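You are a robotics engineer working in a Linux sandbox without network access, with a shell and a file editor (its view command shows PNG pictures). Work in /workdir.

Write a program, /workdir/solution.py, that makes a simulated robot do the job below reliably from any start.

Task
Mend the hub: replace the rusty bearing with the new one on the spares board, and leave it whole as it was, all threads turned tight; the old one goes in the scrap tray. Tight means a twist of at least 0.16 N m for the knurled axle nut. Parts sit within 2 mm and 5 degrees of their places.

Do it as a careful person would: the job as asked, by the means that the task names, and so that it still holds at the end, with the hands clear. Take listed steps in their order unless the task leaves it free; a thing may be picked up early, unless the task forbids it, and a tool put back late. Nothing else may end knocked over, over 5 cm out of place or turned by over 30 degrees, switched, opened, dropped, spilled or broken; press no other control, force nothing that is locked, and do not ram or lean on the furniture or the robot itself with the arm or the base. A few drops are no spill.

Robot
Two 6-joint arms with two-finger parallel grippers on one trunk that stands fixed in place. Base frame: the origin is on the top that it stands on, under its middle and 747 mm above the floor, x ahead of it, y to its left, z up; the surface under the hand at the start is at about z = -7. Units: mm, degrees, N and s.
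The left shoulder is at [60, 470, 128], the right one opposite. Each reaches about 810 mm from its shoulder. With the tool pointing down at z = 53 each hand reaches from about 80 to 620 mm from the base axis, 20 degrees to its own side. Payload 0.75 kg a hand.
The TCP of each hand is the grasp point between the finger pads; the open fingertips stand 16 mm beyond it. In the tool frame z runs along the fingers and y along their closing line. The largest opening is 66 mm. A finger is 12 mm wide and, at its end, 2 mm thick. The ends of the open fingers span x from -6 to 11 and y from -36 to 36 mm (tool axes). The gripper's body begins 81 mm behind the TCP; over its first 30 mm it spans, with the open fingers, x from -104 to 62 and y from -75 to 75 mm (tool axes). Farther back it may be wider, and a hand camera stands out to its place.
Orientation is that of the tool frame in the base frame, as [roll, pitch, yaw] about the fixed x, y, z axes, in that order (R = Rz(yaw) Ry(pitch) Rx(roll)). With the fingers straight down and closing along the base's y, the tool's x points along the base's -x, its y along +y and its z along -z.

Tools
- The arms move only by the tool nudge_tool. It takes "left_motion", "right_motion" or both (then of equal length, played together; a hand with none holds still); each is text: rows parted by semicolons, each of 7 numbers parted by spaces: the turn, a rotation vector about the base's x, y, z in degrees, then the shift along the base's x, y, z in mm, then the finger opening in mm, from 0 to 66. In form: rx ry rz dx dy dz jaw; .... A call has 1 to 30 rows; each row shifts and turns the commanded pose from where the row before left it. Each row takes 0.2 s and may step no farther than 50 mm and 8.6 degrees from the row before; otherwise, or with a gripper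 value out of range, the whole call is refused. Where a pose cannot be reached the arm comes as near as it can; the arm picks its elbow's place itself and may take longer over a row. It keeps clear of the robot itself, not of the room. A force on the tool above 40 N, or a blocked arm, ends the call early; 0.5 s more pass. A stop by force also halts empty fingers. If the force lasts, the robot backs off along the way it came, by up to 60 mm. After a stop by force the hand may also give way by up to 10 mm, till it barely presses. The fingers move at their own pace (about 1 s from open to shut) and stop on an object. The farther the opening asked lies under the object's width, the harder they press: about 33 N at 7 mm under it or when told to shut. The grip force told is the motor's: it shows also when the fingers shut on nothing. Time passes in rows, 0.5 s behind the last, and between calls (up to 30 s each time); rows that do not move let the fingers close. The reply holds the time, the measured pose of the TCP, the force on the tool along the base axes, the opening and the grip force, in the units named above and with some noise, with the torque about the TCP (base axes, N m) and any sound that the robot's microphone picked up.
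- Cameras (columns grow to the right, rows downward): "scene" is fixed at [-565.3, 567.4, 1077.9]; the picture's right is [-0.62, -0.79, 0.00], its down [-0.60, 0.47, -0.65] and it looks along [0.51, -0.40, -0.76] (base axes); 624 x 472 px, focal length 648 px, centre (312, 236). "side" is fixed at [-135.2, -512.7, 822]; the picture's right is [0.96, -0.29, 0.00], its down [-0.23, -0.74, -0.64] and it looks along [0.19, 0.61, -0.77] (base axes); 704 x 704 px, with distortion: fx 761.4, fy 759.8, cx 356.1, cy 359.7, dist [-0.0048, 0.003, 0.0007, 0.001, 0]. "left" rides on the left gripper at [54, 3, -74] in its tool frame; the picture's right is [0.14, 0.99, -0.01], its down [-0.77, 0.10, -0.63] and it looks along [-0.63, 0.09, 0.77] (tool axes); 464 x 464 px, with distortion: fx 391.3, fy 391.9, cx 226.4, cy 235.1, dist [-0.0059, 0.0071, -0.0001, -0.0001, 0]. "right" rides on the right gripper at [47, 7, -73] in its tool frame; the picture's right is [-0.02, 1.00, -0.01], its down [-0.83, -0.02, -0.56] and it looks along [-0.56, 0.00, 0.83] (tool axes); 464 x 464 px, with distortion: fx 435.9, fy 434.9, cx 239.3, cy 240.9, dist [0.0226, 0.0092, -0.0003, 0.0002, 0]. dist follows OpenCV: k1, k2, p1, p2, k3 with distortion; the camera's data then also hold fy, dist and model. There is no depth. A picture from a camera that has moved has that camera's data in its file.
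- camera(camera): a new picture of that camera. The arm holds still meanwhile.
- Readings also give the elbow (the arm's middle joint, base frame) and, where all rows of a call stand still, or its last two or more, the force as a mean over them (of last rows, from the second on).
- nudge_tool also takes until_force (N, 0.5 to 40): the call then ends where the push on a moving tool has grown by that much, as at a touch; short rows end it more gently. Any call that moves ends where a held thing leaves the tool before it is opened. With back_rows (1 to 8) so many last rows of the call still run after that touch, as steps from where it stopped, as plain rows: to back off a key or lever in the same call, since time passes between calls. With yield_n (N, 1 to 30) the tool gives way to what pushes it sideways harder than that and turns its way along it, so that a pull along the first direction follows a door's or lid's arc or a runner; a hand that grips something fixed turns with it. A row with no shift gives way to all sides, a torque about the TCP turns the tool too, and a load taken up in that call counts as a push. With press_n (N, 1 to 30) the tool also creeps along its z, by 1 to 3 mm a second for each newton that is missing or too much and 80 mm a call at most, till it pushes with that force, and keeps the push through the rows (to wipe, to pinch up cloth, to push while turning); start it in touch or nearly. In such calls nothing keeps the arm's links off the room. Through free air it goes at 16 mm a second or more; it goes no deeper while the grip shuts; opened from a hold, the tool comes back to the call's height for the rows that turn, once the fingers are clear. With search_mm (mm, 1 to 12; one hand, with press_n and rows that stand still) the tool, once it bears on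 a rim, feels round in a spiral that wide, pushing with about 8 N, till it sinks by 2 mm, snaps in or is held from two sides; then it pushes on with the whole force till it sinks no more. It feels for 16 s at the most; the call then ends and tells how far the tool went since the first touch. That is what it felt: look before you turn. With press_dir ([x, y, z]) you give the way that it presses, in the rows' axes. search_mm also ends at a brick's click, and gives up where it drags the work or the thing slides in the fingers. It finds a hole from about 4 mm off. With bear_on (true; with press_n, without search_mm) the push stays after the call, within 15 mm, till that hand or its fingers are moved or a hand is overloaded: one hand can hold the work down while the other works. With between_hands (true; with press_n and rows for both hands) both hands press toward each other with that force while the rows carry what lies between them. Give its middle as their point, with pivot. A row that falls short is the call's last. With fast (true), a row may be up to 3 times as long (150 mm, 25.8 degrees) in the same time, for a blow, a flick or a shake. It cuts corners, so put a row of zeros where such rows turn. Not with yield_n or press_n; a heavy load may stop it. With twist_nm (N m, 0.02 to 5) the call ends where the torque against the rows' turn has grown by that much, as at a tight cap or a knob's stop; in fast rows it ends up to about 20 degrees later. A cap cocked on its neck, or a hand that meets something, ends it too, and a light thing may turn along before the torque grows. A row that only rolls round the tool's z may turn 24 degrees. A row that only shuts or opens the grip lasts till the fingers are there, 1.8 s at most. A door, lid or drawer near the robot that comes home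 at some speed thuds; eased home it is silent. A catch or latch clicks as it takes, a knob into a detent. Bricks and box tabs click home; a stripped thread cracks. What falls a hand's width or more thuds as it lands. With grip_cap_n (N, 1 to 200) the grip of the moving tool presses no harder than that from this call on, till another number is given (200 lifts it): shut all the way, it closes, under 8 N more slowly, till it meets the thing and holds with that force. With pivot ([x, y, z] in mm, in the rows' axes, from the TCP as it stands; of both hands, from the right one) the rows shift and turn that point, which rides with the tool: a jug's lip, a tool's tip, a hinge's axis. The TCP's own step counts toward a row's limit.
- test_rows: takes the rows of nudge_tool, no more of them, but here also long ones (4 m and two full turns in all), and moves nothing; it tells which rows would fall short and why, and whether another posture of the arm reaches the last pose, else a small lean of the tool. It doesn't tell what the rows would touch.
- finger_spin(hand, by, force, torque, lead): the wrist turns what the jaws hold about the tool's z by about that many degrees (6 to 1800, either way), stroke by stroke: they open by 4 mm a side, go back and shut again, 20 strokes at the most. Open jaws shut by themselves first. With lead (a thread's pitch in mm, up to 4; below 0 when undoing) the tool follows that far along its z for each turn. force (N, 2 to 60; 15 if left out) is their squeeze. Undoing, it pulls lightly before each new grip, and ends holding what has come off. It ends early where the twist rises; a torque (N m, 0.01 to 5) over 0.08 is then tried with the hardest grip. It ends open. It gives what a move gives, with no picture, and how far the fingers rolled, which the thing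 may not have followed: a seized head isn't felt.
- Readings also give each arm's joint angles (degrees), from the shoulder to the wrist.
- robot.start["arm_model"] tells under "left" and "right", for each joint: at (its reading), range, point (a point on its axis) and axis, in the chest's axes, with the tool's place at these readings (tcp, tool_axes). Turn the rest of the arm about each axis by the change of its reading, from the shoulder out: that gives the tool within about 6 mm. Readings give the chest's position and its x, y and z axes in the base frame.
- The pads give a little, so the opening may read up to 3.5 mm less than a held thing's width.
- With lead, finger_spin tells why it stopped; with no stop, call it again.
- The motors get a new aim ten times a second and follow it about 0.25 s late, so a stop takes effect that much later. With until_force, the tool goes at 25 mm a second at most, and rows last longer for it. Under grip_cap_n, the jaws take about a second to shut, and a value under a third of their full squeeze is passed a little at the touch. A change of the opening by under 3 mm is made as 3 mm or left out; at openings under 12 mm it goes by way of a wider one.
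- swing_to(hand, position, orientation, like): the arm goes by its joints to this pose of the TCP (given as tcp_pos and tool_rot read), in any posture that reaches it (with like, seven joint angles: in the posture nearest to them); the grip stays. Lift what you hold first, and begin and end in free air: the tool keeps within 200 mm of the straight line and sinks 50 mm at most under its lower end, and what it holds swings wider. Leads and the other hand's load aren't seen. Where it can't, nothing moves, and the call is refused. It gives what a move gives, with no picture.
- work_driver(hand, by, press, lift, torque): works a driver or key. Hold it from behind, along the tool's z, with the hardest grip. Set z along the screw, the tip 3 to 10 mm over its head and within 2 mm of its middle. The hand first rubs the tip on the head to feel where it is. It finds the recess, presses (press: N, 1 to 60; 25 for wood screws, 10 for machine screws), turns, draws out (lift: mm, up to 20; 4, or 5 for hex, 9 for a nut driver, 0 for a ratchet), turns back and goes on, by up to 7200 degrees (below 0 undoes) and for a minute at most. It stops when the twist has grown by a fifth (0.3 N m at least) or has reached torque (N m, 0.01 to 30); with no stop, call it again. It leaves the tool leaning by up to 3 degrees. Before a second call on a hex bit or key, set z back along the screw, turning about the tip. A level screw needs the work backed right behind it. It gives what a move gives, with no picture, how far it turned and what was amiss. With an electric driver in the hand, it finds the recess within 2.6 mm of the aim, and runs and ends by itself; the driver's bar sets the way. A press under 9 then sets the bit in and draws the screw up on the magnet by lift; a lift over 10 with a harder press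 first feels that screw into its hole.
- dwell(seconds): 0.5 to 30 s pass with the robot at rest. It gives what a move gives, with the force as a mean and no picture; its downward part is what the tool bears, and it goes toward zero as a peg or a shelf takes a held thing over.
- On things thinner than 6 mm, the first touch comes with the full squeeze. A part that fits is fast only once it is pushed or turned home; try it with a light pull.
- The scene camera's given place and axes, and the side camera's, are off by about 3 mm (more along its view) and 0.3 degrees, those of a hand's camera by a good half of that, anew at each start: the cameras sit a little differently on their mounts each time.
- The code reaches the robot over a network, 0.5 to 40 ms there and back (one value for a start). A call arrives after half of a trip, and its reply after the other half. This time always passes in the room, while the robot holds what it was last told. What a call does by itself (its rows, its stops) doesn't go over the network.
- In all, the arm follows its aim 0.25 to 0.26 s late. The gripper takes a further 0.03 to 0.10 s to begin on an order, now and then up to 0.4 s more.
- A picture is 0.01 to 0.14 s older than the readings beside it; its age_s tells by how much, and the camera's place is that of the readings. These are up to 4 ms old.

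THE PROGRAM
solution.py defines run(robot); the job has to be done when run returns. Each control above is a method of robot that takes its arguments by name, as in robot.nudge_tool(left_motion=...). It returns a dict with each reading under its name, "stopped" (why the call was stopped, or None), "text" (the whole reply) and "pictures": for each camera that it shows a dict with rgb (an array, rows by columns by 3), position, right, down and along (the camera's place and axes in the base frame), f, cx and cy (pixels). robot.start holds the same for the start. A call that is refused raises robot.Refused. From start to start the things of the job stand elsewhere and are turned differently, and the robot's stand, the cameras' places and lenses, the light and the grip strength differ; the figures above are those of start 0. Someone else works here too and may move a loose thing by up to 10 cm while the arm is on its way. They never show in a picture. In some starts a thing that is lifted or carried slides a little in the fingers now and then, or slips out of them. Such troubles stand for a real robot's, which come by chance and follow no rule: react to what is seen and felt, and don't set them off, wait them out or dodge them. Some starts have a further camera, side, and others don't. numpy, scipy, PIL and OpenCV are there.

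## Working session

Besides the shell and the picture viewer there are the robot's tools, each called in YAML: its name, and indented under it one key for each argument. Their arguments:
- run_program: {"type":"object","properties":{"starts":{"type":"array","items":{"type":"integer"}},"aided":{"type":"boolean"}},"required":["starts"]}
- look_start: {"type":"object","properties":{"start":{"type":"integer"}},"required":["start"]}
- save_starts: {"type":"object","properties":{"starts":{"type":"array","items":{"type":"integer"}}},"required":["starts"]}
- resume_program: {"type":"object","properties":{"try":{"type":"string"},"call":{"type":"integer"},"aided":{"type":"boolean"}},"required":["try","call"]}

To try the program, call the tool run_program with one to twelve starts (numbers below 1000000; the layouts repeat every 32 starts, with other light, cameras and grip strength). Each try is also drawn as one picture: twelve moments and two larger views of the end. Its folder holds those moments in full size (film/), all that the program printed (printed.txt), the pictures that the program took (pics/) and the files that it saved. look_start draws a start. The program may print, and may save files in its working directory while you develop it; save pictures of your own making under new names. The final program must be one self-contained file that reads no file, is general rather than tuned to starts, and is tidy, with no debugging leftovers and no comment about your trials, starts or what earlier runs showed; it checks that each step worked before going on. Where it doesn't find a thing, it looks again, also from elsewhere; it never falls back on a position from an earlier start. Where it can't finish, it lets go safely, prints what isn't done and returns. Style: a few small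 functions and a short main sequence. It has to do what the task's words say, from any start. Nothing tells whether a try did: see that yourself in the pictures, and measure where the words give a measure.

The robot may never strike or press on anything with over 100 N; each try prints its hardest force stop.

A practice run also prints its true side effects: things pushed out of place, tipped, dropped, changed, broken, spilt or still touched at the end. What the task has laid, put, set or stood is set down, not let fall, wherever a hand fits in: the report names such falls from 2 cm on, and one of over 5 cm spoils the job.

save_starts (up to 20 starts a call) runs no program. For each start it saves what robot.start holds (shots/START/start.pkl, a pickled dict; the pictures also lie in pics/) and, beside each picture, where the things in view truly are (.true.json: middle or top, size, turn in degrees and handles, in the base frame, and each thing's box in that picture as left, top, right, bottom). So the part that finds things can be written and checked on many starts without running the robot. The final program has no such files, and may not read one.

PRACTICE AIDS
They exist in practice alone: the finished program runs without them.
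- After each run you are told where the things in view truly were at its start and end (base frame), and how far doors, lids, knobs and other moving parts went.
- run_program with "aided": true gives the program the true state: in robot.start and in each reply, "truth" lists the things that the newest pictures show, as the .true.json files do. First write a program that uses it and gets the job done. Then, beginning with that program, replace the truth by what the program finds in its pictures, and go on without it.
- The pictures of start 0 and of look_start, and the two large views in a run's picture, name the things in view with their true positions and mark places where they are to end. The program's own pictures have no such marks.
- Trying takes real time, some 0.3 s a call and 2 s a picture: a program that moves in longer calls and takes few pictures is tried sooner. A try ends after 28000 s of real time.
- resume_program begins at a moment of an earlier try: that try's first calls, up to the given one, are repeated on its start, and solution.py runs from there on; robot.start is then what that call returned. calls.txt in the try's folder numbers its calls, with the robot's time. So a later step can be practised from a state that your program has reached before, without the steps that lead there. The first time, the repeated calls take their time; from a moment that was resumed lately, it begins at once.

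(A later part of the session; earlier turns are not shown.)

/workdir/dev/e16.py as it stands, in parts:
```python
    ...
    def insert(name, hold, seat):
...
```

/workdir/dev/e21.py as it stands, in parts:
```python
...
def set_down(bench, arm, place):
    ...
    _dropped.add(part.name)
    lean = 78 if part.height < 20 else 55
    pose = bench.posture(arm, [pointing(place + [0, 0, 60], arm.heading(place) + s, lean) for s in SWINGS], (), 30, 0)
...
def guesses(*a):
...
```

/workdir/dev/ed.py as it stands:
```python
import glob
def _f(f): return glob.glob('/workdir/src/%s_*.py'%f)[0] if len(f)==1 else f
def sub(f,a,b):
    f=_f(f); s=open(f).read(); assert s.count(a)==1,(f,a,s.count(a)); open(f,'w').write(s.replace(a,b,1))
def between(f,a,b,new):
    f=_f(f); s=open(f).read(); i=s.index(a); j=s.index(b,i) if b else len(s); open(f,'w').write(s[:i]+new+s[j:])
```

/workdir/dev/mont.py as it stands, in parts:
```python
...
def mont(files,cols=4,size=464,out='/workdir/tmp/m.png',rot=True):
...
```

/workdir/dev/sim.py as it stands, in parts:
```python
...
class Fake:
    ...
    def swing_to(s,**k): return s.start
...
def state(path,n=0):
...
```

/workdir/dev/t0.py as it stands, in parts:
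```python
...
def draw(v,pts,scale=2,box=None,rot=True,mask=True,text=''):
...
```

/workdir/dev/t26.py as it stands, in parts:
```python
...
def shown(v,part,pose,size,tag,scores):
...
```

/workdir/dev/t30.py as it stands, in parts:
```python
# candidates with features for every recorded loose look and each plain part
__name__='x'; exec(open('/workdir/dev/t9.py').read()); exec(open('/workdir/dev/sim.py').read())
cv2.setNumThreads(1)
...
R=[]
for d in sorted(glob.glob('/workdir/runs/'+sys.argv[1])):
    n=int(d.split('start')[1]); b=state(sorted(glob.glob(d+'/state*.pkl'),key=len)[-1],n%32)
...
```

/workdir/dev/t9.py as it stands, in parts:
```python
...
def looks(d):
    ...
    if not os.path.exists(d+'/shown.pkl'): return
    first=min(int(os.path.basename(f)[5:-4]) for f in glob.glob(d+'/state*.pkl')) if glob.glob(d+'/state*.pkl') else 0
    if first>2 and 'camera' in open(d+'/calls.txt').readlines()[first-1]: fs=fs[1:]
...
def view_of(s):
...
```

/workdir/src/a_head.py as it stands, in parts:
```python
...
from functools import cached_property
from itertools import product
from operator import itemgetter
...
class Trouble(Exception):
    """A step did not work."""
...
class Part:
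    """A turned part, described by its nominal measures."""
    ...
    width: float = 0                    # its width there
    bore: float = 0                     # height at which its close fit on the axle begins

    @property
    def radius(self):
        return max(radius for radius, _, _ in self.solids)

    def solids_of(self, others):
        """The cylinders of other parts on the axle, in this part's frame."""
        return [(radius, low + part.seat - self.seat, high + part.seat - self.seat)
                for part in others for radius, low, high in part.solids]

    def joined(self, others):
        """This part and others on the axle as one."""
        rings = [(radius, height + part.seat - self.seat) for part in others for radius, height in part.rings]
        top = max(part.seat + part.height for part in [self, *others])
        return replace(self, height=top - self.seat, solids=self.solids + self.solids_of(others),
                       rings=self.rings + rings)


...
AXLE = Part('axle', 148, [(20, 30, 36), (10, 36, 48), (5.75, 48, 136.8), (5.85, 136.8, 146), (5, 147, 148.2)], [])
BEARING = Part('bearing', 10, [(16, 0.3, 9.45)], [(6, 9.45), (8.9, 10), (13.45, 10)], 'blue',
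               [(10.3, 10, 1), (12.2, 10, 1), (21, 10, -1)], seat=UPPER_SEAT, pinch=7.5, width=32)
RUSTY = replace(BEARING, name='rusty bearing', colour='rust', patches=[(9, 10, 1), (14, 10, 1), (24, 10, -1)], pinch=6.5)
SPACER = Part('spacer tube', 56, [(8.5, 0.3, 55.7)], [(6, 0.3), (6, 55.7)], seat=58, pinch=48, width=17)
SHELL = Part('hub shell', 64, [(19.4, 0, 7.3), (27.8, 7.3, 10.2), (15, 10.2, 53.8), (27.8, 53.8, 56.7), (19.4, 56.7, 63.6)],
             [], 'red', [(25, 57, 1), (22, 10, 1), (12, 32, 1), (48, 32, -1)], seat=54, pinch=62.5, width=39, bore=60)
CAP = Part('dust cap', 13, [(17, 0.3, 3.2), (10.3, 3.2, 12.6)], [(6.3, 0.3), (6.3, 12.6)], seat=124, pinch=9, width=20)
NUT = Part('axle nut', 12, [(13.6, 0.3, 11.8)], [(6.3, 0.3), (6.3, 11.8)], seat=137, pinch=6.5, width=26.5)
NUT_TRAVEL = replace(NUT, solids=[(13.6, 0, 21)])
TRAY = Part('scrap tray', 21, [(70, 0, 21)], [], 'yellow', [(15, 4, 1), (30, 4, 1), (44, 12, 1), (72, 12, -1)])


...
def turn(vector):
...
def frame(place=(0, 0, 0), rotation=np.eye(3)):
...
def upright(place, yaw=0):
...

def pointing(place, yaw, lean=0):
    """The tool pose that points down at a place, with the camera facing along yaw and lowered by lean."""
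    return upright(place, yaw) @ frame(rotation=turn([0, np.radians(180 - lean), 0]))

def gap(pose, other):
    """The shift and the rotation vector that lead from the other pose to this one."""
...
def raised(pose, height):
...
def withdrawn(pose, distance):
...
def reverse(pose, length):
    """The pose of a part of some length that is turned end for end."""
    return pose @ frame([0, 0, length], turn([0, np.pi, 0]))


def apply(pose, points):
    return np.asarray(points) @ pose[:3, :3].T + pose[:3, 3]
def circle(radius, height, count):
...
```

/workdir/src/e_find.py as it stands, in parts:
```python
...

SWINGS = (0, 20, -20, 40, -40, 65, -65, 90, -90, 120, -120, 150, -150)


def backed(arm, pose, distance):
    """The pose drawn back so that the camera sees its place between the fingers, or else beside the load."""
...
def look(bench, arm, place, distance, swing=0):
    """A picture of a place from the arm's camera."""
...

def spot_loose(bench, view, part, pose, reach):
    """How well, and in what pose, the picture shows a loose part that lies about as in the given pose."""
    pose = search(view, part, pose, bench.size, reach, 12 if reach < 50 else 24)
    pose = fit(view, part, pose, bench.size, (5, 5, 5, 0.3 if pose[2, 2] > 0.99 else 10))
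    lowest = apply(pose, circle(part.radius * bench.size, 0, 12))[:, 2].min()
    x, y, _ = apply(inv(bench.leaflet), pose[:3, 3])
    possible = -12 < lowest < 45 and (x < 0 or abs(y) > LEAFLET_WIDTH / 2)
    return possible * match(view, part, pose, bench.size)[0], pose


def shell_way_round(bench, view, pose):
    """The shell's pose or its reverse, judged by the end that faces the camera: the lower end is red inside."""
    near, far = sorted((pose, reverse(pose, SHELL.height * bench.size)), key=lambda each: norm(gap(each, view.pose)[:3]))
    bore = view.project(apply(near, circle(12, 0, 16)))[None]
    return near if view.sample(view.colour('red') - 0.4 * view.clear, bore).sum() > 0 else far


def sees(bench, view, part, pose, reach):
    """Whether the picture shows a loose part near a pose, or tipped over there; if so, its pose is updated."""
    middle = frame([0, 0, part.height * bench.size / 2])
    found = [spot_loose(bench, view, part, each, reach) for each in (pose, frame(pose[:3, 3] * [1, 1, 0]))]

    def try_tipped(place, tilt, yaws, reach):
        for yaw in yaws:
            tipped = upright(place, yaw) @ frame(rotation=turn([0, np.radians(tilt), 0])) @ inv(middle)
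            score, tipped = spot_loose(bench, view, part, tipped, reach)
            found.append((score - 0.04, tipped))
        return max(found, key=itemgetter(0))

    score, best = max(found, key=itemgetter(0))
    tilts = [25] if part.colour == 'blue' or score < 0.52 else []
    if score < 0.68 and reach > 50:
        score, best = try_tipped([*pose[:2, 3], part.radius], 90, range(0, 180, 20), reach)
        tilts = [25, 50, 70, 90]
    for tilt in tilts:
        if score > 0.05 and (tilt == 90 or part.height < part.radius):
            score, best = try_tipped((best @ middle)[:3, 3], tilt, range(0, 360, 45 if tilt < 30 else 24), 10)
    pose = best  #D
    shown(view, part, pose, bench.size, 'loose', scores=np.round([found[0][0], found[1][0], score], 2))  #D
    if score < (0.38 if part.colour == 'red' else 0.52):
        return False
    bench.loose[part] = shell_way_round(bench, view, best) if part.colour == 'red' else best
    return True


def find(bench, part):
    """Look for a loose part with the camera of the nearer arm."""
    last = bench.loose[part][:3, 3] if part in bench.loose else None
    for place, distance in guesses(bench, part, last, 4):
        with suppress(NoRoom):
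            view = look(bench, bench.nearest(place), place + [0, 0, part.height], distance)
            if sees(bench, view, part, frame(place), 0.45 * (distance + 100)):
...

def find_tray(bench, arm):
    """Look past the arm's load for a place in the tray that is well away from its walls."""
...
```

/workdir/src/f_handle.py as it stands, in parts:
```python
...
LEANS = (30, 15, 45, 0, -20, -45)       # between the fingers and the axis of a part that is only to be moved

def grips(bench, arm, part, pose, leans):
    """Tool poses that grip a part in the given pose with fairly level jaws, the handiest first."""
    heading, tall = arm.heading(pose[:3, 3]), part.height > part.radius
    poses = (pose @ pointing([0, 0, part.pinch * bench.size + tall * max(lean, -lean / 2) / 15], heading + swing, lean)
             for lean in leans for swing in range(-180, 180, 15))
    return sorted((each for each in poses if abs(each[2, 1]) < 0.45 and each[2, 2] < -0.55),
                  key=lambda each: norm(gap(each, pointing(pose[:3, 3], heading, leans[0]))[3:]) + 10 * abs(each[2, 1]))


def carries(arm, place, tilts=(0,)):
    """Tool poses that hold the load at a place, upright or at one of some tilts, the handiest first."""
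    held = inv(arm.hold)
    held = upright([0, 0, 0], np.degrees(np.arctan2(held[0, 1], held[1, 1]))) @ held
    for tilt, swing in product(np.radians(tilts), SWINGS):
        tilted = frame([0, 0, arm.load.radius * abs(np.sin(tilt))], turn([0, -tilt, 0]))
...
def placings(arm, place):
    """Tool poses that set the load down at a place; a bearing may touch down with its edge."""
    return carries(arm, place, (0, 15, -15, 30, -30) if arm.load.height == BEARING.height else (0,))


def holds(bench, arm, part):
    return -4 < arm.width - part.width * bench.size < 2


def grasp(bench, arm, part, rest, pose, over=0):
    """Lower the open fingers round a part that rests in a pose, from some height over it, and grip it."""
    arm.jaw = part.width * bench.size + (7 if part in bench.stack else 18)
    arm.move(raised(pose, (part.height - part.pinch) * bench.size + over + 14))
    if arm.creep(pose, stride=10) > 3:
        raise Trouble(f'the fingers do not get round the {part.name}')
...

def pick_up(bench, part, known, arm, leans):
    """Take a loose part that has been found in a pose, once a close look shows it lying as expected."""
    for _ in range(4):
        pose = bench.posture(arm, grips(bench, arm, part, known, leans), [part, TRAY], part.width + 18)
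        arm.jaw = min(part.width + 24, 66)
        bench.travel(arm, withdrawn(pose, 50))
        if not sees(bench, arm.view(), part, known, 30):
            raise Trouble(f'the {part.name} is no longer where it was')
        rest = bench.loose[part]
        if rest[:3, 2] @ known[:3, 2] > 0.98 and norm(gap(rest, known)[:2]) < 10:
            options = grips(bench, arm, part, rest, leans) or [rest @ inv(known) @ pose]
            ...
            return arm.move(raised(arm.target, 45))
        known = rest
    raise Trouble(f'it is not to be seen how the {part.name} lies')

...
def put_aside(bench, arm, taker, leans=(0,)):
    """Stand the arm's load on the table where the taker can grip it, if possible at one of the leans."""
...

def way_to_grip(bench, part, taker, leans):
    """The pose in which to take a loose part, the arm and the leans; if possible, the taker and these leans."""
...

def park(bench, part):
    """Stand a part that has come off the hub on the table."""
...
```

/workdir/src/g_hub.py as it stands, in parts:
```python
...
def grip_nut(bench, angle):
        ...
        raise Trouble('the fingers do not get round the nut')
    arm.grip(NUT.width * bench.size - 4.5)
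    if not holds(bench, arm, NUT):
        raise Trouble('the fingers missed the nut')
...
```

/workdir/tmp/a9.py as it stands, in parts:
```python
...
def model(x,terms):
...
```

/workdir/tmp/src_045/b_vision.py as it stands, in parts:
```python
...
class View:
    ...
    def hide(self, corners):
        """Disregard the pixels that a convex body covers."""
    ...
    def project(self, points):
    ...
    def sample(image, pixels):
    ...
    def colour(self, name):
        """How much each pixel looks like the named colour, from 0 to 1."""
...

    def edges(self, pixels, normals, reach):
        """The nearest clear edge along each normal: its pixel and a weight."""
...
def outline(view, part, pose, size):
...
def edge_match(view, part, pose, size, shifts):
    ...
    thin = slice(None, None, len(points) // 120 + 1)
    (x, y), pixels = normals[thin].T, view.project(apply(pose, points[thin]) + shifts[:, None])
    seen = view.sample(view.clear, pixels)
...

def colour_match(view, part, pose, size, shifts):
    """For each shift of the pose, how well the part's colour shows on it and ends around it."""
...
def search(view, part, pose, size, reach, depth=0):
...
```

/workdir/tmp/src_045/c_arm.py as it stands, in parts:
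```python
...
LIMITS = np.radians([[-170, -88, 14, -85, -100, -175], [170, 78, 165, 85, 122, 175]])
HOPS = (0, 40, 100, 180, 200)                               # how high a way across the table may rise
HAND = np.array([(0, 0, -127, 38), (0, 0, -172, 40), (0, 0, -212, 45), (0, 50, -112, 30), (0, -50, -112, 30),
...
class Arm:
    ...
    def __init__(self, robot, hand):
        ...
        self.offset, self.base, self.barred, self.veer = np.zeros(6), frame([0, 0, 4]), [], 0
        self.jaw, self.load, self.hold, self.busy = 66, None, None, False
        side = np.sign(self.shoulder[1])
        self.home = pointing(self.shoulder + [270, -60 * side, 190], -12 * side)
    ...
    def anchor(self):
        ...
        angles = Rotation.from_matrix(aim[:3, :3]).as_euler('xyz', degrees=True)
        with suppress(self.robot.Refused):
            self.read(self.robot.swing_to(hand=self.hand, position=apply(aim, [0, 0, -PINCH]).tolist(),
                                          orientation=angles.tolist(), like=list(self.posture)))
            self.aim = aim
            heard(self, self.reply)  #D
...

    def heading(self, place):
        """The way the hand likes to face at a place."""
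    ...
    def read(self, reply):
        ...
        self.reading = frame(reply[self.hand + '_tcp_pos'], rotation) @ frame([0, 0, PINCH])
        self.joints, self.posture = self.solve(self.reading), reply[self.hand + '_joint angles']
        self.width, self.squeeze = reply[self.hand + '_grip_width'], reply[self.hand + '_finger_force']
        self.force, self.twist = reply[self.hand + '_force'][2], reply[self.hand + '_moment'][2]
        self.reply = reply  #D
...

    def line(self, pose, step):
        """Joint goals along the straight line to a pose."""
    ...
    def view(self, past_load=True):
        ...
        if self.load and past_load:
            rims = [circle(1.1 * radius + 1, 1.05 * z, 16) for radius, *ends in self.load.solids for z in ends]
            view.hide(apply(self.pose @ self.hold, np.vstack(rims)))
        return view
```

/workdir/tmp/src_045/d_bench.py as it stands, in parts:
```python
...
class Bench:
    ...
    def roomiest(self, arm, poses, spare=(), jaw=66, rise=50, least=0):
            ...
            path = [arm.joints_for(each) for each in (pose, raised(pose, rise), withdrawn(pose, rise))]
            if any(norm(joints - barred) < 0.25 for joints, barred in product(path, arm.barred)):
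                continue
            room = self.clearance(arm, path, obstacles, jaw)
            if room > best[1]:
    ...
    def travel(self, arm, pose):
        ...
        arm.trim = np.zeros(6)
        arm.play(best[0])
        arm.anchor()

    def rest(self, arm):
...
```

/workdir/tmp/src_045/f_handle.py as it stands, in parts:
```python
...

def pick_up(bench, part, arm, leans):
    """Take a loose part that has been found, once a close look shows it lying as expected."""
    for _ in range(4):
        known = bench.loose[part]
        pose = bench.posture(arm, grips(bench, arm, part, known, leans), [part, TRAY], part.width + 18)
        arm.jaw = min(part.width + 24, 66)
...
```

```bash
cd /workdir && python3 - <<'E'
import sys; sys.path.insert(0,'/workdir/dev')
from ed import *
# ---- parts
sub('a','''    bore: float = 0 ''','''    waist: float = 5                    # height at which it is gripped when it has tipped over
    bore: float = 0 ''')
sub('a','''    def solids_of(self, others):''','''    @property
    def rims(self):
        return np.vstack([circle(radius, height, 16) for radius, *ends in self.solids for height in ends])

    @property
    def ring_like(self):
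        """Whether it is flat and the same on both faces."""
        return len(self.solids) == 1 and self.height < self.radius

    def span(self, pose):
        """Its width where it is gripped in a pose."""
        return next(2 * radius for radius, _, top in self.solids if top > self.waist) if tipped(pose) else self.width

    def solids_of(self, others):''')
sub('a','seat=58, pinch=48, width=17)','seat=58, pinch=48, width=17, waist=22)')
between('a',"SHELL = Part(","NUT_TRAVEL",'''SHELL = Part('hub shell', 64,
             [(19.4, 0, 7.3), (27.8, 7.3, 10.2), (15, 10.2, 53.8), (27.8, 53.8, 56.7), (19.4, 56.7, 63.6)], [], 'red',
             [(25, 57, 1), (22, 10, 1), (12, 32, 1), (48, 32, -1)], seat=54, pinch=62.5, width=39, waist=32, bore=60)
CAP = Part('dust cap', 13, [(17, 0.3, 3.2), (10.3, 3.2, 12.6)], [(6.3, 0.3), (6.3, 12.6)],
           seat=124, pinch=9, width=20, waist=2)
NUT = Part('axle nut', 12, [(13.6, 0.3, 11.8)], [(6.3, 0.3), (6.3, 11.8)], seat=137, pinch=6.5, width=26.5)
''')
sub('a','''def apply(pose, points):''','''def tipped(pose):
    return pose[2, 2] < 0.57


def apply(pose, points):''')
# ---- vision
sub('b','''    def edges(self, pixels, normals, reach):''','''    def support(self, pixels, normals):
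        """From -1 to 1, how well an edge across the normal shows at each pixel."""
        x, y = normals.T
        return (self.sample(self.grain, pixels) * np.c_[x * x - y * y, 2 * x * y]).sum(2) * self.sample(self.clear, pixels)

    def edges(self, pixels, normals, reach):''')
between('b',"    (x, y), pixels = normals[thin].T","def colour_match",'''    pixels = view.project(apply(pose, points[thin]) + shifts[:, None])
    seen = np.maximum(view.sample(view.clear, pixels).mean(1), 0.6)
    return np.maximum(view.support(pixels, normals[thin]).mean(1), 0) / seen


def all_round_match(view, part, pose, size):
    """How well the part's edges show on all its sides; a side without any spoils it."""
    points, normals = outline(view, part, pose, size)
    pixels = view.project(apply(pose, points))
    side = (np.arctan2(*(2 * pixels - pixels.min(0) - pixels.max(0)).T) // (np.pi / 3)).astype(int) % 6
    means = np.bincount(side, view.support(pixels[None], normals)[0], 6) / np.maximum(np.bincount(side, None, 6), 1)
    return np.maximum(means, 0.03).prod() ** (1 / 6)


''')
# ---- arm
sub('c','''            rims = [circle(1.1 * radius + 1, 1.05 * z, 16) for radius, *ends in self.load.solids for z in ends]
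            view.hide(apply(self.pose @ self.hold, np.vstack(rims)))
''','''            view.hide(apply(self.pose @ self.hold, self.load.rims * [1.16, 1.16, 1.05]))
''')
sub('c','''        self.jaw, self.load, self.hold, self.busy = 66, None, None, False
''','''        self.jaw, self.load, self.hold, self.span, self.busy = 66, None, None, 0, False
        self.senses = np.where([1, 0, 0, 1, 0, 1], model['axis'][0][2], 1)
''')
sub('c','''        with suppress(self.robot.Refused):
            self.read(self.robot.swing_to(hand=self.hand, position=apply(aim, [0, 0, -PINCH]).tolist(),
                                          orientation=angles.tolist(), like=list(self.posture)))
''','''        posture = np.insert(self.senses * np.degrees(self.goal), 2, 0) + CRANK
        with suppress(self.robot.Refused):
            self.read(self.robot.swing_to(hand=self.hand, position=apply(aim, [0, 0, -PINCH]).tolist(),
                                          orientation=angles.tolist(), like=posture.tolist()))
''')
sub('c',"HOPS = (","CRANK = (0, -11.2, 0, 11.2, 0, 0, 0)                        # what the joints read when the arm stands straight\nHOPS = (")
sub('c','''        self.joints, self.posture = self.solve(self.reading), reply[self.hand + '_joint angles']
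        self.width, self.squeeze = reply[self.hand + '_grip_width'], reply[self.hand + '_finger_force']
''','''        self.joints, self.width = self.solve(self.reading), reply[self.hand + '_grip_width']
        self.squeeze = reply[self.hand + '_finger_force']  #D
        if abs(reply[self.hand + '_joint angles'][4]) > 95: note('  ! flipped', reply[self.hand + '_joint angles'])  #D
''')
sub('c','''    def heading(self, place):''','''    @property
    def holds(self):
        """Whether the fingers stand as far apart as what they are meant to grip is wide."""
        return -4 < self.width - self.span < 2

    def heading(self, place):''')
sub('c','''    def line(self, pose, step):''','''    def follow(self, path):
        """Run through joint goals in free air; where the wrist is nearly straight, only a swing keeps its posture."""
        for straight, piece in groupby(path, key=lambda joints: abs(joints[4]) < STRAIGHT):
            piece = list(piece)
            if straight:
                for self.goal in piece[::-2][::-1]:
                    self.anchor()
            else:
                self.play(piece)
        self.anchor()

    def line(self, pose, step):''')
sub('c',"CRANK = (","STRAIGHT = np.radians(15)                                   # the least bend of the wrist for a straight move\nCRANK = (")
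sub('a','from itertools import product','from itertools import groupby, product')
sub('d','''        arm.play(best[0])
        arm.anchor()
''','''        arm.follow(best[0])
''')
sub('d','''            if any(norm(joints - barred) < 0.25 for joints, barred in product(path, arm.barred)):
                continue
''','''            if any(abs(each[4]) < STRAIGHT or any(norm(each - bar) < 0.25 for bar in arm.barred) for each in path):
                continue
''')
# ---- finding
between('e','def spot_loose','def shell_way_round','''def spot_loose(bench, view, part, pose, reach):
    """How well, and in what pose, the picture shows a loose part that lies about as in the given pose."""
    pose = search(view, part, pose, bench.size, reach, 12 if reach < 50 else 24)
    pose = fit(view, part, pose, bench.size, (5, 5, 5, 0.3 if abs(pose[2, 2]) > 0.99 else 10))
    eye, sight = view.pose[:3, 3], gap(pose, view.pose)[:3]
    x, y, _ = apply(inv(bench.leaflet), eye - sight * eye[2] / sight[2])
    possible = -12 < apply(pose, part.rims * bench.size)[:, 2].min() < 45 and (x < 8 or abs(y) > LEAFLET_WIDTH / 2 + 20)
    edge_on = not part.colour and part.height < part.radius and abs(sight @ pose[:3, 2]) < 0.2 * norm(sight)
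    return (possible and not edge_on) * match(view, part, pose, bench.size)[0] - 0.12 * (pose[2, 2] < -0.3), pose


def likeliest_pose(bench, view, part, pose, reach):
    """The best score and pose of a loose part near a pose; far from it, the part may lie in any way."""
    middle, found = frame([0, 0, part.height * bench.size / 2]), []

    def consider(poses, around, doubt=0.04):
        for each in poses:
            score, each = spot_loose(bench, view, part, each, around)
            found.append((min(score, all_round_match(view, part, each, bench.size) + (reach < 50)) - doubt, each))
        return max(found, key=itemgetter(0))

    def leaning(place, tilt, yaws):
        return (upright(place, yaw) @ frame(rotation=turn([0, np.radians(tilt), 0])) @ inv(middle) for yaw in yaws)

    level = frame(pose[:3, 3] * [1, 1, 0])
    score, best = consider([pose, level] + [reverse(level, part.height)] * (part is CAP), reach, 0)
    tilts = [25] if part.colour == 'blue' or score < 0.52 else []
    if score < 0.68 and reach > 50:
        score, best = consider(leaning([*pose[:2, 3], part.radius], 90, range(0, 180, 20)), reach)
        tilts = [25, 50, 70, 125 if part is CAP else 90] if part.height < part.radius else [70, 90]
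    for tilt in tilts:
        if score > 0.05:
            score, best = consider(leaning((best @ middle)[:3, 3], tilt, range(0, 360, 45 if tilt < 30 else 24)), 10)
    shown(view, part, best, bench.size, 'loose', scores=np.round([found[0][0], found[1][0], score], 2), guess_=pose, reach_=reach, loose_={k.name: v for k, v in bench.loose.items()})  #D
    return score, best


''')
between('e','def sees(bench','def find_tray','''def sees(bench, view, part, pose, reach):
    """Whether the picture shows a loose part near a pose, apart from the things known; if so, its pose is updated."""
    others = {**bench.loose, AXLE.joined(bench.stack): frame(bench.hub)}
    for other in others.keys() - {part, TRAY}:
        if not part.colour or other.colour == part.colour:
            view.hide(apply(others[other], other.rims * bench.size))
    score, pose = likeliest_pose(bench, view, part, pose, reach)
    if score < (0.38 if part.colour == 'red' else 0.5):
        return False
    bench.loose[part] = shell_way_round(bench, view, pose) if part.colour == 'red' else pose
    return True


def find(bench, part):
    """Look for a loose part; if it does not lie as it did, a look from another side has to confirm that."""
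    known = bench.loose.get(part)
    for place, distance in guesses(bench, part, None if known is None else known[:3, 3], 4):
        for swing in (0, 50, -50):
            try:
                view = look(bench, bench.nearest(place), place + [0, 0, part.height], distance, swing)
            except NoRoom:
                break
            if not sees(bench, view, part, known if swing else frame(place), 0.45 * (distance + 100)):
                if not swing:
                    break
                continue
            if known is not None and agree(bench.loose[part], known, 25):
                return
            known = bench.loose[part]
            place, distance = apply(known, [0, 0, part.height / 2]) - [0, 0, part.height / 2], 70
    raise Trouble(f'the {part.name} is not to be seen')


''')
sub('a','''def tipped(pose):''','''def agree(pose, other, distance):
    """Whether two poses of a turned part are about the same."""
    return pose[:3, 2] @ other[:3, 2] > 0.98 and norm(pose[:2, 3] - other[:2, 3]) < distance


def tipped(pose):''')
E
grep -n "holds(" src/*.py
```

```text
src/c_arm.py:88:    def holds(self):
src/f_handle.py:29:def holds(bench, arm, part):
src/f_handle.py:41:    if not holds(bench, arm, part):
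src/f_handle.py:57:    if max(scores) < 0.33 or not holds(bench, arm, part):
src/g_hub.py:15:    if not holds(bench, arm, arm.load):
src/g_hub.py:172:    if not holds(bench, arm, NUT):
src/z_main.py:91:        if arm.load and (below > arm.load.bore * bench.size + 3 or not holds(bench, arm, arm.load)):
```

```bash
cd /workdir && python3 - <<'E'
import sys; sys.path.insert(0,'/workdir/dev')
from ed import *
between('e','def find(bench','def find_tray','''def find(bench, part):
    """Look for a loose part; if it is not where it was expected, a look from another side has to confirm it."""
    def spot():
        return apply(bench.loose[part], [0, 0, part.height / 2]) * [1, 1, 0]

    def shows(place, distance, swing=0):
        view = look(bench, bench.nearest(place), place + [0, 0, 0.7 * part.height + 4], distance, swing)
        return sees(bench, view, part, frame(place), 0.45 * (distance + 100))

    for guess, distance in guesses(bench, part, spot() if part in bench.loose else None, 4):
        with suppress(NoRoom):
            if shows(guess, distance) and (norm(spot() - guess) < 25 or shows(spot(), 80, 40) or shows(spot(), 80, -40)):
                return
    raise Trouble(f'the {part.name} is not to be seen')


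''')
sub('e','''    score, pose = likeliest_pose(''','''    if not part.colour:
        view.clear *= ~ndimage.binary_erosion(view.colour('red') + view.colour('yellow') > 0.5, iterations=3)
    score, pose = likeliest_pose(''')
between('f','def grips(','def carries','''def grips(bench, arm, part, pose, leans):
    """Tool poses that grip a part with fairly level jaws, the handiest first; a tipped part is taken from above."""
    heading, height = arm.heading(pose[:3, 3]), part.pinch
    liked = pointing(pose[:3, 3], heading, leans[0] * (not tipped(pose)))
    if tipped(pose):
        tilt = np.degrees(np.arctan2(norm(pose[:2, 2]), pose[2, 2]))
        height, leans = part.waist, [side * tilt + more for side in (1, -1) for more in (0, 15, -15)]
    poses = (pose @ pointing([0, 0, height * bench.size], heading + swing, lean)
             for lean in leans for swing in range(-180, 180, 15))
    return sorted((each for each in poses if abs(each[2, 1]) < 0.45 and each[2, 2] < -0.55),
                  key=lambda each: norm(gap(each, liked)[3:]) + 10 * abs(each[2, 1]))


''')
sub('f','''a bearing may touch down with its edge."""
    return carries(arm, place, (0, 15, -15, 30, -30) if arm.load.height == BEARING.height else (0,))


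def holds(bench, arm, part):
    return -4 < arm.width - part.width * bench.size < 2
''','''a ring may touch down with its edge."""
    return carries(arm, place, (0, 15, -15, 30, -30, 50, -50) if arm.load.ring_like else (0,))
''')
sub('f','''    arm.jaw = part.width * bench.size + (7 if part in bench.stack else 18)
    arm.move(raised(pose, (part.height - part.pinch) * bench.size + over + 14))
''','''    arm.span = part.span(rest) * bench.size
    arm.jaw = arm.span + (7 if part in bench.stack else 18)
    arm.move(raised(pose, apply(rest, part.rims * bench.size)[:, 2].max() - pose[2, 3] + over + 14))
''')
sub('f',"    if not holds(bench, arm, part):","    if not arm.holds:")
sub('f',"or not holds(bench, arm, part):","or not arm.holds:")
sub('g',"    if not holds(bench, arm, arm.load):","    if not arm.holds:")
sub('g','''    arm.grip(NUT.width * bench.size - 4.5)
    if not holds(bench, arm, NUT):''','''    arm.span = NUT.width * bench.size
    arm.grip(arm.span - 4.5)
    if not arm.holds:''')
sub('z',"or not holds(bench, arm, arm.load)):","or not arm.holds):")
sub('f','''[part, TRAY], part.width + 18)
        arm.jaw = min(part.width + 24, 66)
        bench.travel(arm, withdrawn(pose, 50))
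''','''[part, TRAY], part.span(known) + 18)
        arm.jaw = min(part.span(known) + 24, 66)
        bench.travel(arm, backed(arm, pose, 75) if tipped(known) else withdrawn(pose, 50))
''')
sub('f',"        if rest[:3, 2] @ known[:3, 2] > 0.98 and norm(gap(rest, known)[:2]) < 10:","        if agree(rest, known):")
between('a','def agree(','def tipped','')
sub('f',"        if agree(rest, known):","        if rest[:3, 2] @ known[:3, 2] > 0.98 and norm(gap(rest, known)[:2]) < 10:")
between('f','def way_to_grip','def park','''def take_over(bench, taker, giver):
    """Let the taker grip the top of the giver's load, with its jaws across the giver's."""
    part, rest = giver.load, giver.pose @ giver.hold
    across = np.degrees(np.arctan2(giver.hold[1, 1], giver.hold[1, 0]))
    grip = min((pointing([0, 0, part.pinch * bench.size], across + swing) for swing in (0, 180)),
               key=lambda each: abs(taker.joints_for(rest @ each)[5]))
    taker.span = part.width * bench.size
    taker.jaw = taker.span + 22
    bench.travel(taker, withdrawn(rest @ grip, 60))
    view, model = taker.view(), replace(part, colour='')
    view.pose = inv(rest) @ view.pose
    seen = fit(view, model, search(view, model, frame(), bench.size, 8), bench.size, (3, 3, 2, 2))
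    shown(view, model, seen, bench.size, 'over')  #D
    if match(view, model, seen, bench.size)[0] > 0.3:
        rest = rest @ seen
    for distance in (25, 18, 0, 0):
        taker.move(withdrawn(rest @ grip, distance), 5)
        taker.trim += (taker.goal - taker.joints) / 2
        note('  take over', (inv(rest @ grip) @ taker.pose)[:3, 3], np.degrees(taker.joints).round(), np.degrees(giver.joints).round(), level=2)  #D
    taker.grip(0)
    note(' taken', taker.width, taker.span)  #D
    if taker.holds:
        taker.load, taker.hold = part, inv(taker.pose) @ rest
    idle = giver if taker.load else taker
    idle.grip(idle.span + 20)
    idle.load = None
    idle.move(withdrawn(idle.target, 60))


def turn_up(bench, giver):
    """Pass a load that was picked up tipped to the other hand, halfway between the shoulders."""
    taker, (x, y, z) = bench.other(giver), giver.hold[:3, 2]
    place = (giver.shoulder + taker.shoulder) / 2 + [0, 0, 140]
    roll = np.clip(np.degrees(np.arctan2(y, -x)), -165, 165) * (z < 0.95)
    bench.travel(giver, pointing(place, giver.heading(place) - giver.veer, 45 if z < 0.3 else 90) @ upright([0, 0, 0], roll))
    giver.busy = True
    try:
        take_over(bench, taker, giver)
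    finally:
        giver.busy = False


def way_to_grip(bench, part, taker, leans):
    """The arm that is to take a loose part, and the leans; if possible, the taker and these leans."""
    pose = bench.loose[part]
    ways = [(taker, leans), (taker, LEANS), (bench.other(taker), LEANS)]
    for arm, tilts in ways[::-1] if tipped(pose) and not part.ring_like else ways:
        if bench.fits(arm, grips(bench, arm, part, pose, tilts), [part, TRAY], part.span(pose) + 18):
            return arm, tilts
    return taker, leans


def fetch(bench, part, taker, leans=(0,)):
    """Get a loose part into the taker's fingers at one of the leans, by way of the table or the other hand."""
    for _ in range(8):
        holder = next((arm for arm in bench.arms if arm.load is part), None)
        if holder is taker and -taker.hold[2, 2] > np.cos(np.radians(max(leans) + 18)):
            return
        if not holder:
            find(bench, part)
            pick_up(bench, part, *way_to_grip(bench, part, taker, leans))
        elif tipped(-holder.hold) and not part.ring_like:
            turn_up(bench, holder)
        else:
            put_aside(bench, holder, taker, leans)
            pick_up(bench, part, *way_to_grip(bench, part, taker, leans))
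    raise Trouble(f'the {part.name} does not come into the {taker.hand} hand')


''')
sub('f','''def pick_up(bench, part, known, arm, leans):
    """Take a loose part that has been found in a pose, once a close look shows it lying as expected."""
    for _ in range(4):
''','''def pick_up(bench, part, arm, leans):
    """Take a loose part that has been found, once a close look shows it lying as expected."""
    for _ in range(4):
        known = bench.loose[part]
''')
sub('f',"        known = rest\n","")
E
cat dev/all25.sh; sed -n 1,200p dev/t25.py | head -70
```

```text
cd /workdir; (OMP_NUM_THREADS=1 python3 dev/t25.py 'range(0,32,2)' $1 > tmp/o1.txt 2>&1 & OMP_NUM_THREADS=1 python3 dev/t25.py 'range(1,32,2)' $1 > tmp/o2.txt 2>&1; wait); sort -s -n tmp/o1.txt tmp/o2.txt | tr -d "'" | tr -s ' ' | sed -E 's/ [LR](axl|dus|hub|spa)\([^)]*\)//g' | cut -c1-230
# whole job offline, geometry only.  usage: t25.py STARTS [seed to move the spare]
exec(open('/workdir/dev/sim.py').read()); exec('\n'.join(l for l in open('/workdir/src/z_main.py').read().split('\n') if not l.endswith('#D')))
def play(self,path,rest=0,**k):
    path=list(path)
    if path: self.goal=self.joints=path[-1]
    return True
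Arm.play=play; Arm.anchor=lambda s:0; Arm.relax=lambda s:0; real_view=Arm.view
def creep(s,pose,stride=1,force=4):
    f=sys._getframe(1).f_code.co_name; left=12 if f=='set_down' and stride==1 else 0; s.move(raised(pose,left)); return left
Arm.creep=creep
def note(*a,**k):
    if 'travel' in a[0] and a[5]<0 and LOG is not None:
        LOG.append('%d/%d'%(a[5],a[7])); L=sys._getframe(1).f_locals
        if os.environ.get('WHY'): why(L['self'],L['arm'],[L['arm'].goal]+L['best'][0],L['obstacles'],L['arm'].jaw)
    if a[0]==' set': LOG.append('%s%s(%d,%d)'%(sys._getframe(1).f_locals['arm'].hand[0].upper(),a[1][:3],*a[2][:2]))
holds=sees=sees_hub=lambda *a:True; check_load=twist_out=enter=press_home=screw_down=lambda *a:None; height_on_axle=lambda *a:0; spot_hub=lambda b,*a:b.hub
def find_hub(b): look(b,b.worker,b.on_axle(148),50)
def find_tray(b,arm): look(b,arm,b.loose[TRAY][:3,3],200); return b.loose[TRAY][:3,3]
def unscrew(b): grip_on_axle(b,NUT,(0,)); b.worker.roll(-160,30)
start_nut=slide_on; truth=lambda *a:0
def grip(s,j): s.jaw=j; s.width=29*b.size if j==15 else max(j,30); s.force=20
Arm.grip=grip
real_cm=colour_match
UP=(1,6,10,12,13,15,17,18,19,20,22,23,26,27,30)
for n in eval(sys.argv[1]):
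    t0=time.time(); LOG=None; Arm.view=real_view; b=Bench(Fake(n)); v=b.overview(); T=truth_of(n); b.leaflet=find_leaflet(2*v+[a.view() for a in b.arms]); Arm.view=lambda *a,**k:None
    b.hub=np.r_[T['axle stand']['centre'][:2],0]; b.size=T['axle stand']['size'][2]/148; b.worker=b.nearest(b.hub); b.helper=b.other(b.worker)
    colour_match=real_cm
    for part in (TRAY,BEARING): b.loose[part]=frame((sightings(v,part,4)+[np.array([100,250*np.sign(T['spares board']['centre'][1])*(-1 if part is TRAY else 1),0]) if 'spares board' in T else [100,-250,0]])[0])
    colour_match=lambda v,p,*a:[(p is RUSTY)==(n in UP)]
    for a in b.arms: b.rest(a)
    sp=b.loose[BEARING][:2,3].astype(int); LOG=[]; steps=[(remove,NUT),(remove,CAP),(inspect_bearings,),(mount,CAP),(mount,NUT)]
    try:
        while steps: steps[:1]=steps[0][0](b,*steps[0][1:]) or []
    except Trouble as e:
        import traceback; LOG.append('FAIL %s %s'%(e,[f.name for f in traceback.extract_tb(sys.exc_info()[2])[1:]]))
    print(n,b.hub[:2].astype(int),sp,*LOG,'%.0fs'%(time.time()-t0),flush=True)
```

```bash
cd /workdir && python3 - <<'E'
import sys; sys.path.insert(0,'/workdir/dev')
from ed import *
between('f','    for tilt, swing in product(np.radians(tilts), SWINGS):','def grasp','''    for tilt, swing in product(tilts, SWINGS):
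        low = apply(leaning(tilt), arm.load.rims)[:, 2].min() * bool(tilt)
        yield upright(place, arm.heading(place) + swing) @ raised(leaning(tilt), -low) @ held


def placings(arm, place):
    """Tool poses that set the load down at a place; a ring may touch down with its edge."""
    if arm.load.ring_like:
        return carries(arm, place, (0, 15, -15, 30, -30, 50, -50))
    return carries(arm, place, (tilt_of(-arm.hold), -tilt_of(-arm.hold)) if tipped(-arm.hold) else (0,))


''')
sub('f','''        tilt = np.degrees(np.arctan2(norm(pose[:2, 2]), pose[2, 2]))
        height, leans = part.waist, [side * tilt + more''','''        height, leans = part.waist, [side * tilt_of(pose) + more''')
sub('a','''def tipped(pose):
    return pose[2, 2] < 0.57
''','''def tilt_of(pose):
    return np.degrees(np.arctan2(norm(pose[:2, 2]), pose[2, 2]))


def tipped(pose):
    return tilt_of(pose) > 55
''')
sub('a','''def pointing(place''','''def leaning(tilt):
    return frame(rotation=turn([0, np.radians(tilt), 0]))


def pointing(place''')
sub('a',"upright(place, yaw) @ frame(rotation=turn([0, np.radians(180 - lean), 0]))","upright(place, yaw) @ leaning(180 - lean)")
sub('a',"return pose @ frame([0, 0, length], turn([0, np.pi, 0]))","return pose @ raised(leaning(180), length)")
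sub('e','''    def leaning(place, tilt, yaws):
        return (upright(place, yaw) @ frame(rotation=turn([0, np.radians(tilt), 0])) @ inv(middle) for yaw in yaws)
''','''    def tilted(place, tilt, yaws):
        return (upright(place, yaw) @ leaning(tilt) @ inv(middle) for yaw in yaws)
''')
sub('e','consider(leaning([*','consider(tilted([*'); sub('e','consider(leaning((best','consider(tilted((best')
sub('dev/t25.py','holds=sees=','Arm.holds=True; sees=')
E
bash dev/all25.sh | grep -E '/|FAIL|Error'
cat > dev/t26.py <<'E'
# re-run sees on recorded loose looks, with the other things from the truth
__name__='x'; exec(open('/workdir/dev/t9.py').read()); exec(open('/workdir/dev/sim.py').read())
cv2.setNumThreads(1); ims=[]
def shown(v,part,pose,size,tag,scores,**k):
    global OUT; OUT=pose,scores
P={'nut':NUT,'cap':CAP,'spacer':SPACER,'shell':SHELL,'rusty':RUSTY,'bearing':BEARING}
for d in sorted(glob.glob('/workdir/runs/'+sys.argv[1])):
    n=int(d.split('start')[1]); b=state(sorted(glob.glob(d+'/state*.pkl'),key=len)[-1],n%32); out=[]; b.stack=[]
    for s in looks(d):
        if s['tag']!='loose' or not eval(sys.argv[2],dict(s,name=s['part']['name'])): continue
        v=view_of(s); key=next(k for k in P if k in s['part']['name']); part=P[key] if key!='shell' else Part(**s['part']); t=time.time(); b.loose={}; tr='?'
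        c,a=v.pose[:3,3],v.pose[:3,2]; place=c-a*c[2]/a[2]; reach=max(min(0.6*norm(c-place),120),76)
        if key=='bearing' and not os.environ.get('WIDE'): place=s['pose'][:3,3]*[1,1,0]+[8,-8,0]
        for T in s['truth']:
            k=next((k for k in P if k in T['name']),None)
            if k and k!=key: b.loose[replace(P[k])]=frame(np.array(T['centre'])-[0,0,P[k].height/2-4])
        ok=sees(b,v,part,frame(place),reach); pose,sc=OUT; pose=b.loose[part] if ok else pose; m=apply(pose,[0,0,part.height/2])
        for T in s['truth']:
            if next((k for k in P if k in T['name']),None)==key and T['centre'][2]<45:
                tr='%d'%T['tilt'] if norm(m[:2]-T['centre'][:2])<14 else 'vis' if v.sample(v.clear,v.project(np.array(T['centre']))[None,None])[0,0] else 'out'
        out.append('p%d:%s%s%d/%d(%s)'%(s['n'],'+-'[not ok],key[:2],100*max(sc),tilt_of(pose),tr))
        if tilt_of(pose)>12 and ok or os.environ.get("ALL"):
            pts,_=outline(v,part,pose,s['size']); u=v.project(apply(pose,pts)); c=np.clip((u.min(0)+u.max(0))/2,0,463); h=min(232,max((u.max(0)-u.min(0)).max()*.62,40))
            ims.append(draw(v,[u],max(1,int(300/h)),(*c,h),text='%d p%d %.2f z%d'%(n,s['n'],max(sc),pose[2,3])))
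    print(n,*out,flush=True)
if ims: mont(ims[:32],8,170,rot=False)
E
export OMP_NUM_THREADS=1; python3 dev/t26.py '047_start1*' 1 & python3 dev/t26.py '047_start[23]' 1; python3 dev/t26.py '045_start[2-6]?' 1; wait
```

```text
9 [167 61] [ 40 -290] -6/-6 Lrus(105,259) Rnew(156,-76) 5s
2 p35:+ca78/0(0) p36:+ca71/0(0) p43:+sh46/90(90) p44:-sh0/0(vis) p50:+sp65/89(90) p51:-sp32/82(vis)
3 p29:-nu23/36(out) p30:-nu0/0(out) p31:-nu37/89(90) p32:-nu25/51(vis) p33:-nu35/96(out) p34:-nu31/94(out) p35:-nu18/0(out) p39:+ca82/179(180) p40:+ca83/179(180) p41:+ca81/179(180) p42:+ca85/179(180) p43:+ca85/179(180) p52:+sp70/88(90) p53:-sp5/89(vis) p54:+sp76/89(90) p55:-sp25/85(90) p56:+sp72/89(90) p57:-sp40/95(vis)
11 p32:-nu0/0(out) p33:-nu13/57(out) p34:-nu0/0(vis) p35:-nu0/0(out) p36:-nu28/26(out) p40:+ca62/179(180) p41:-ca0/0(vis) p42:+ca67/132(180) p43:+ca65/179(180) p44:-ca12/53(vis) p49:+sh49/90(90) p50:-sh0/0(vis) p53:+sh51/89(90) p54:-sh4/0(out) p60:+sp79/96(90) p61:-sp10/89(vis) p62:+sp74/79(90) p63:-sp15/87(vis) p64:+sp69/85(90) p65:-sp4/90(vis)
25 p50:+ru86/0(0) p51:+be89/0(0) p52:-be0/0(out) p53:+be83/0(0) p54:+be95/0(0) p57:+be94/0(0) p62:+sp81/0(0) p63:+sp83/0(0) p68:+sh75/0(0) p69:+sh81/0(0) p75:+ca90/0(0) p76:+ca83/0(0) p81:+nu76/0(0) p82:+nu65/0(0)
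14 p31:+nu67/0(180) p32:+nu66/23(180) p38:+ca81/179(180) p39:-ca16/98(out) p40:-ca30/135(out) p41:+ca74/179(180) p42:+ca75/179(180) p43:+ca80/179(180)
39 p60:+ru86/0(0) p61:+be92/0(0) p62:+be95/0(0) p65:+be91/0(0) p70:+sp65/0(0) p71:+sp80/0(0) p76:+sh82/0(0) p77:+sh78/0(0) p83:+ca87/0(0) p84:+ca82/0(0) p89:+nu68/0(0) p90:+nu60/21(0)
16 p30:-nu4/92(vis) p31:-nu43/0(vis) p32:+nu56/91(90) p33:-nu19/14(vis) p38:-ca23/179(?) p39:+ca67/179(?) p40:+ca67/123(?) p41:+ca79/103(?)
41 p49:+ru86/0(0) p50:+be93/0(0) p51:+be95/0(0) p54:-be26/0(0) p55:+be97/0(0) p60:+sp78/0(0) p61:+sp80/0(0) p66:+sh79/0(0) p67:+sh68/0(0) p75:+ca86/0(0) p76:+ca85/0(0) p81:+nu75/0(0) p82:+nu67/0(0)
45 p42:+ru89/0(0) p43:+be88/0(0) p44:+be80/0(0) p47:+be93/0(0) p53:+ca90/0(0) p54:+ca86/0(0) p59:+nu71/0(0) p60:+nu60/20(0)
54 p42:+ru84/0(0) p46:+ru82/0(0) p47:+be88/0(0) p48:+be91/0(0) p54:+ca83/0(0) p55:+ca80/0(0) p60:+nu84/0(0) p61:+nu76/0(0)
55 p44:+ru78/0(0) p45:+be89/0(0) p46:+be87/0(0) p49:+be92/0(0) p55:+ca79/0(0) p56:+ca73/0(0) p57:+ca74/0(0) p58:+ca80/0(0) p63:+nu66/0(0) p64:+nu61/0(0)
59 p45:+ru82/0(0) p46:-be0/0(vis) p47:-be3/92(vis) p50:+be83/21(22) p51:+be88/22(22) p57:+ca87/0(0) p58:+ca80/0(0) p63:+nu77/0(0) p64:+nu61/0(0)
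61 p50:+ru86/0(0) p51:+be93/0(0) p52:+be95/0(0) p55:+be93/0(0) p60:+sp76/0(0) p61:+sp80/0(0) p66:+sh77/0(0) p67:+sh75/0(0) p73:+ca84/0(0) p74:+ca80/0(0) p79:+nu81/0(0) p80:+nu74/0(0)
```

```bash
cd /workdir && python3 - <<'E'
import sys; sys.path.insert(0,'/workdir/dev')
from ed import *
sub('e',"match(view, part, pose, bench.size)[0] - 0.12 * (pose[2, 2] < -0.3), pose","match(view, part, pose, bench.size)[0], pose")
sub('e','''    def consider(poses, around, doubt=0.04):
        for each in poses:
            score, each = spot_loose(bench, view, part, each, around)
''','''    def consider(poses, around):
        for each in poses:
            score, each = spot_loose(bench, view, part, each, around)
            doubt = np.interp(tilt_of(each), *zip(*DOUBTS.items())) * (0.4 if part.colour else 1)
''')
sub('e',"* (part is CAP), reach, 0)","* (part is CAP), reach)")
sub('e',"150, -150)\n","150, -150)\nDOUBTS = {5: 0, 15: 0.1, 75: 0.1, 85: 0.04, 95: 0.04, 110: 0.22, 165: 0.22, 175: 0.12}     # that a part rests at a tilt\n")
sub('dev/e21.py',"lean = 78 if part.height < 20 else 55","lean = 78 if part.height < 20 else 45")
E
python3 dev/build.py - dev/e21.py
```

```text
(no output)
```

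run_program:
  starts: [2,3,11,14]
  aided: true

```text
start 2: the program ran to its end; ended at 1057 s after 626 calls; force stops 0; side effects: none; picture: runs/048_start2/film.png
truly, at the start (base frame, mm): axle stand middle [181.0, -166.0, 67.0], turned -102.0 degrees; bearing middle [181.0, -310.0, 11.0], turned 158.0 degrees; hub shell middle [181.0, -166.0, 78.0], turned -102.0 degrees; bearing middle [181.0, -166.0, 109.0], turned -102.0 degrees; dust cap middle [181.0, -166.0, 120.0], turned -102.0 degrees; knurled axle nut middle [181.0, -166.0, 132.0], turned -102.0 degrees; scrap tray top [88.0, 135.0, 2.0], turned 100.0 degrees; orange t-shirt middle [295.0, 445.0, 30.0], its own corners (two of the hem, then the upper outer ends) [[259.0, 523.0, 0.0], [297.0, 454.0, 0.0], [212.0, 373.0, -1.0], [352.0, 519.0, -1.0]], the middle of its top edge [291.0, 351.0, 0.0], 21% lying open; spares board middle [217.0, -305.0, 2.0], turned -55.0 degrees
truly, at the end (base frame, mm): axle stand middle [180.0, -166.0, 67.0], turned -102.0 degrees; bearing middle [181.0, -310.0, 11.0], turned 158.0 degrees; spacer tube middle [294.0, -216.0, 24.0], turned 29.0 degrees; hub shell middle [343.0, -307.0, 28.0], turned -104.0 degrees; bearing middle [343.0, -307.0, 59.0], turned -104.0 degrees; dust cap middle [237.0, -57.0, 9.0], turned -92.0 degrees; knurled axle nut middle [160.0, -33.0, 4.0], turned -163.0 degrees; rusty bearing middle [180.0, -167.0, 48.0], turned -102.0 degrees; scrap tray top [88.0, 135.0, 2.0], turned 100.0 degrees; orange t-shirt middle [295.0, 445.0, 30.0], its own corners (two of the hem, then the upper outer ends) [[259.0, 523.0, 0.0], [297.0, 454.0, 0.0], [212.0, 373.0, -1.0], [352.0, 519.0, -1.0]], the middle of its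 top edge [291.0, 351.0, 0.0], 21% lying open; spares board middle [217.0, -305.0, 2.0], turned -55.0 degrees
Stopped because enough. Not done: remove rusty bearing, mount new bearing, mount spacer tube, mount hub shell, mount dust cap, mount axle nut.

start 3: the program ran to its end; ended at 882 s after 662 calls; force stops 1, the hardest at 51 N; side effects: none; picture: runs/048_start3/film.png
truly, at the start (base frame, mm): axle stand middle [148.0, -17.0, 72.0], turned -107.0 degrees; bearing middle [126.0, -285.0, -1.0], turned -73.0 degrees; hub shell middle [148.0, -17.0, 84.0], turned -107.0 degrees; bearing middle [148.0, -17.0, 119.0], turned -107.0 degrees; dust cap middle [148.0, -17.0, 131.0], turned -107.0 degrees; knurled axle nut middle [148.0, -17.0, 147.0], turned -99.0 degrees; scrap tray top [90.0, 241.0, -2.0], turned 91.0 degrees; hub leaflet middle [381.0, -22.0, 126.0], turned -91.0 degrees; orange t-shirt middle [441.0, 346.0, 26.0], its own corners (two of the hem, then the upper outer ends) [[447.0, 432.0, -5.0], [447.0, 353.0, -5.0], [334.0, 322.0, -5.0], [526.0, 384.0, -5.0]], the middle of its top edge [393.0, 265.0, -4.0], 21% lying open; scrap tray middle [90.0, 241.0, 4.0], turned -89.0 degrees
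truly, at the end (base frame, mm): 
Stopped because enough. Not done: remove rusty bearing, mount new bearing, mount spacer tube, mount hub shell, mount dust cap, mount axle nut.

start 11: the program ran to its end; ended at 711 s after 552 calls; force stops 0; side effects: none; picture: runs/048_start11/film.png
truly, at the start (base frame, mm): axle stand middle [178.0, -152.0, 64.0], turned -94.0 degrees; bearing middle [204.0, -359.0, 0.0], turned -133.0 degrees; hub shell middle [178.0, -152.0, 75.0], turned -94.0 degrees; bearing middle [178.0, -152.0, 106.0], turned -94.0 degrees; dust cap middle [178.0, -152.0, 116.0], turned -94.0 degrees; knurled axle nut middle [178.0, -152.0, 128.0], turned -94.0 degrees; scrap tray top [190.0, 161.0, -1.0], turned 53.0 degrees; orange t-shirt middle [433.0, 417.0, 28.0], its own corners (two of the hem, then the upper outer ends) [[416.0, 501.0, -3.0], [437.0, 425.0, -3.0], [336.0, 365.0, -3.0], [505.0, 476.0, -3.0]], the middle of its top edge [408.0, 326.0, -2.0], 21% lying open; spares board middle [146.0, -327.0, 0.0], turned -34.0 degrees; hub leaflet middle [448.0, -78.0, 128.0], turned -77.0 degrees
truly, at the end (base frame, mm): 
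Stopped because enough. Not done: remove rusty bearing, mount new bearing, mount spacer tube, mount hub shell, mount dust cap, mount axle nut.

start 14: the program ran to its end; ended at 986 s after 622 calls; force stops 0; side effects: none; picture: runs/048_start14/film.png
truly, at the start (base frame, mm): axle stand middle [121.0, -66.0, 70.0], turned -119.0 degrees; bearing middle [202.0, -278.0, 12.0], turned 144.0 degrees; hub shell middle [121.0, -66.0, 81.0], turned -119.0 degrees; bearing middle [121.0, -66.0, 113.0], turned -119.0 degrees; dust cap middle [121.0, -66.0, 124.0], turned -119.0 degrees; knurled axle nut middle [121.0, -66.0, 139.0], turned 65.0 degrees; rusty bearing middle [121.0, -66.0, 49.0], turned -119.0 degrees; scrap tray top [266.0, 227.0, 2.0], turned 71.0 degrees; hub leaflet middle [461.0, -107.0, 131.0], turned -96.0 degrees; spares board middle [214.0, -267.0, 3.0], turned -73.0 degrees; scrap tray middle [266.0, 227.0, 9.0], turned -109.0 degrees
truly, at the end (base frame, mm): 
Stopped because enough. Not done: remove rusty bearing, mount new bearing, mount spacer tube, mount hub shell, mount dust cap, mount axle nut.
```

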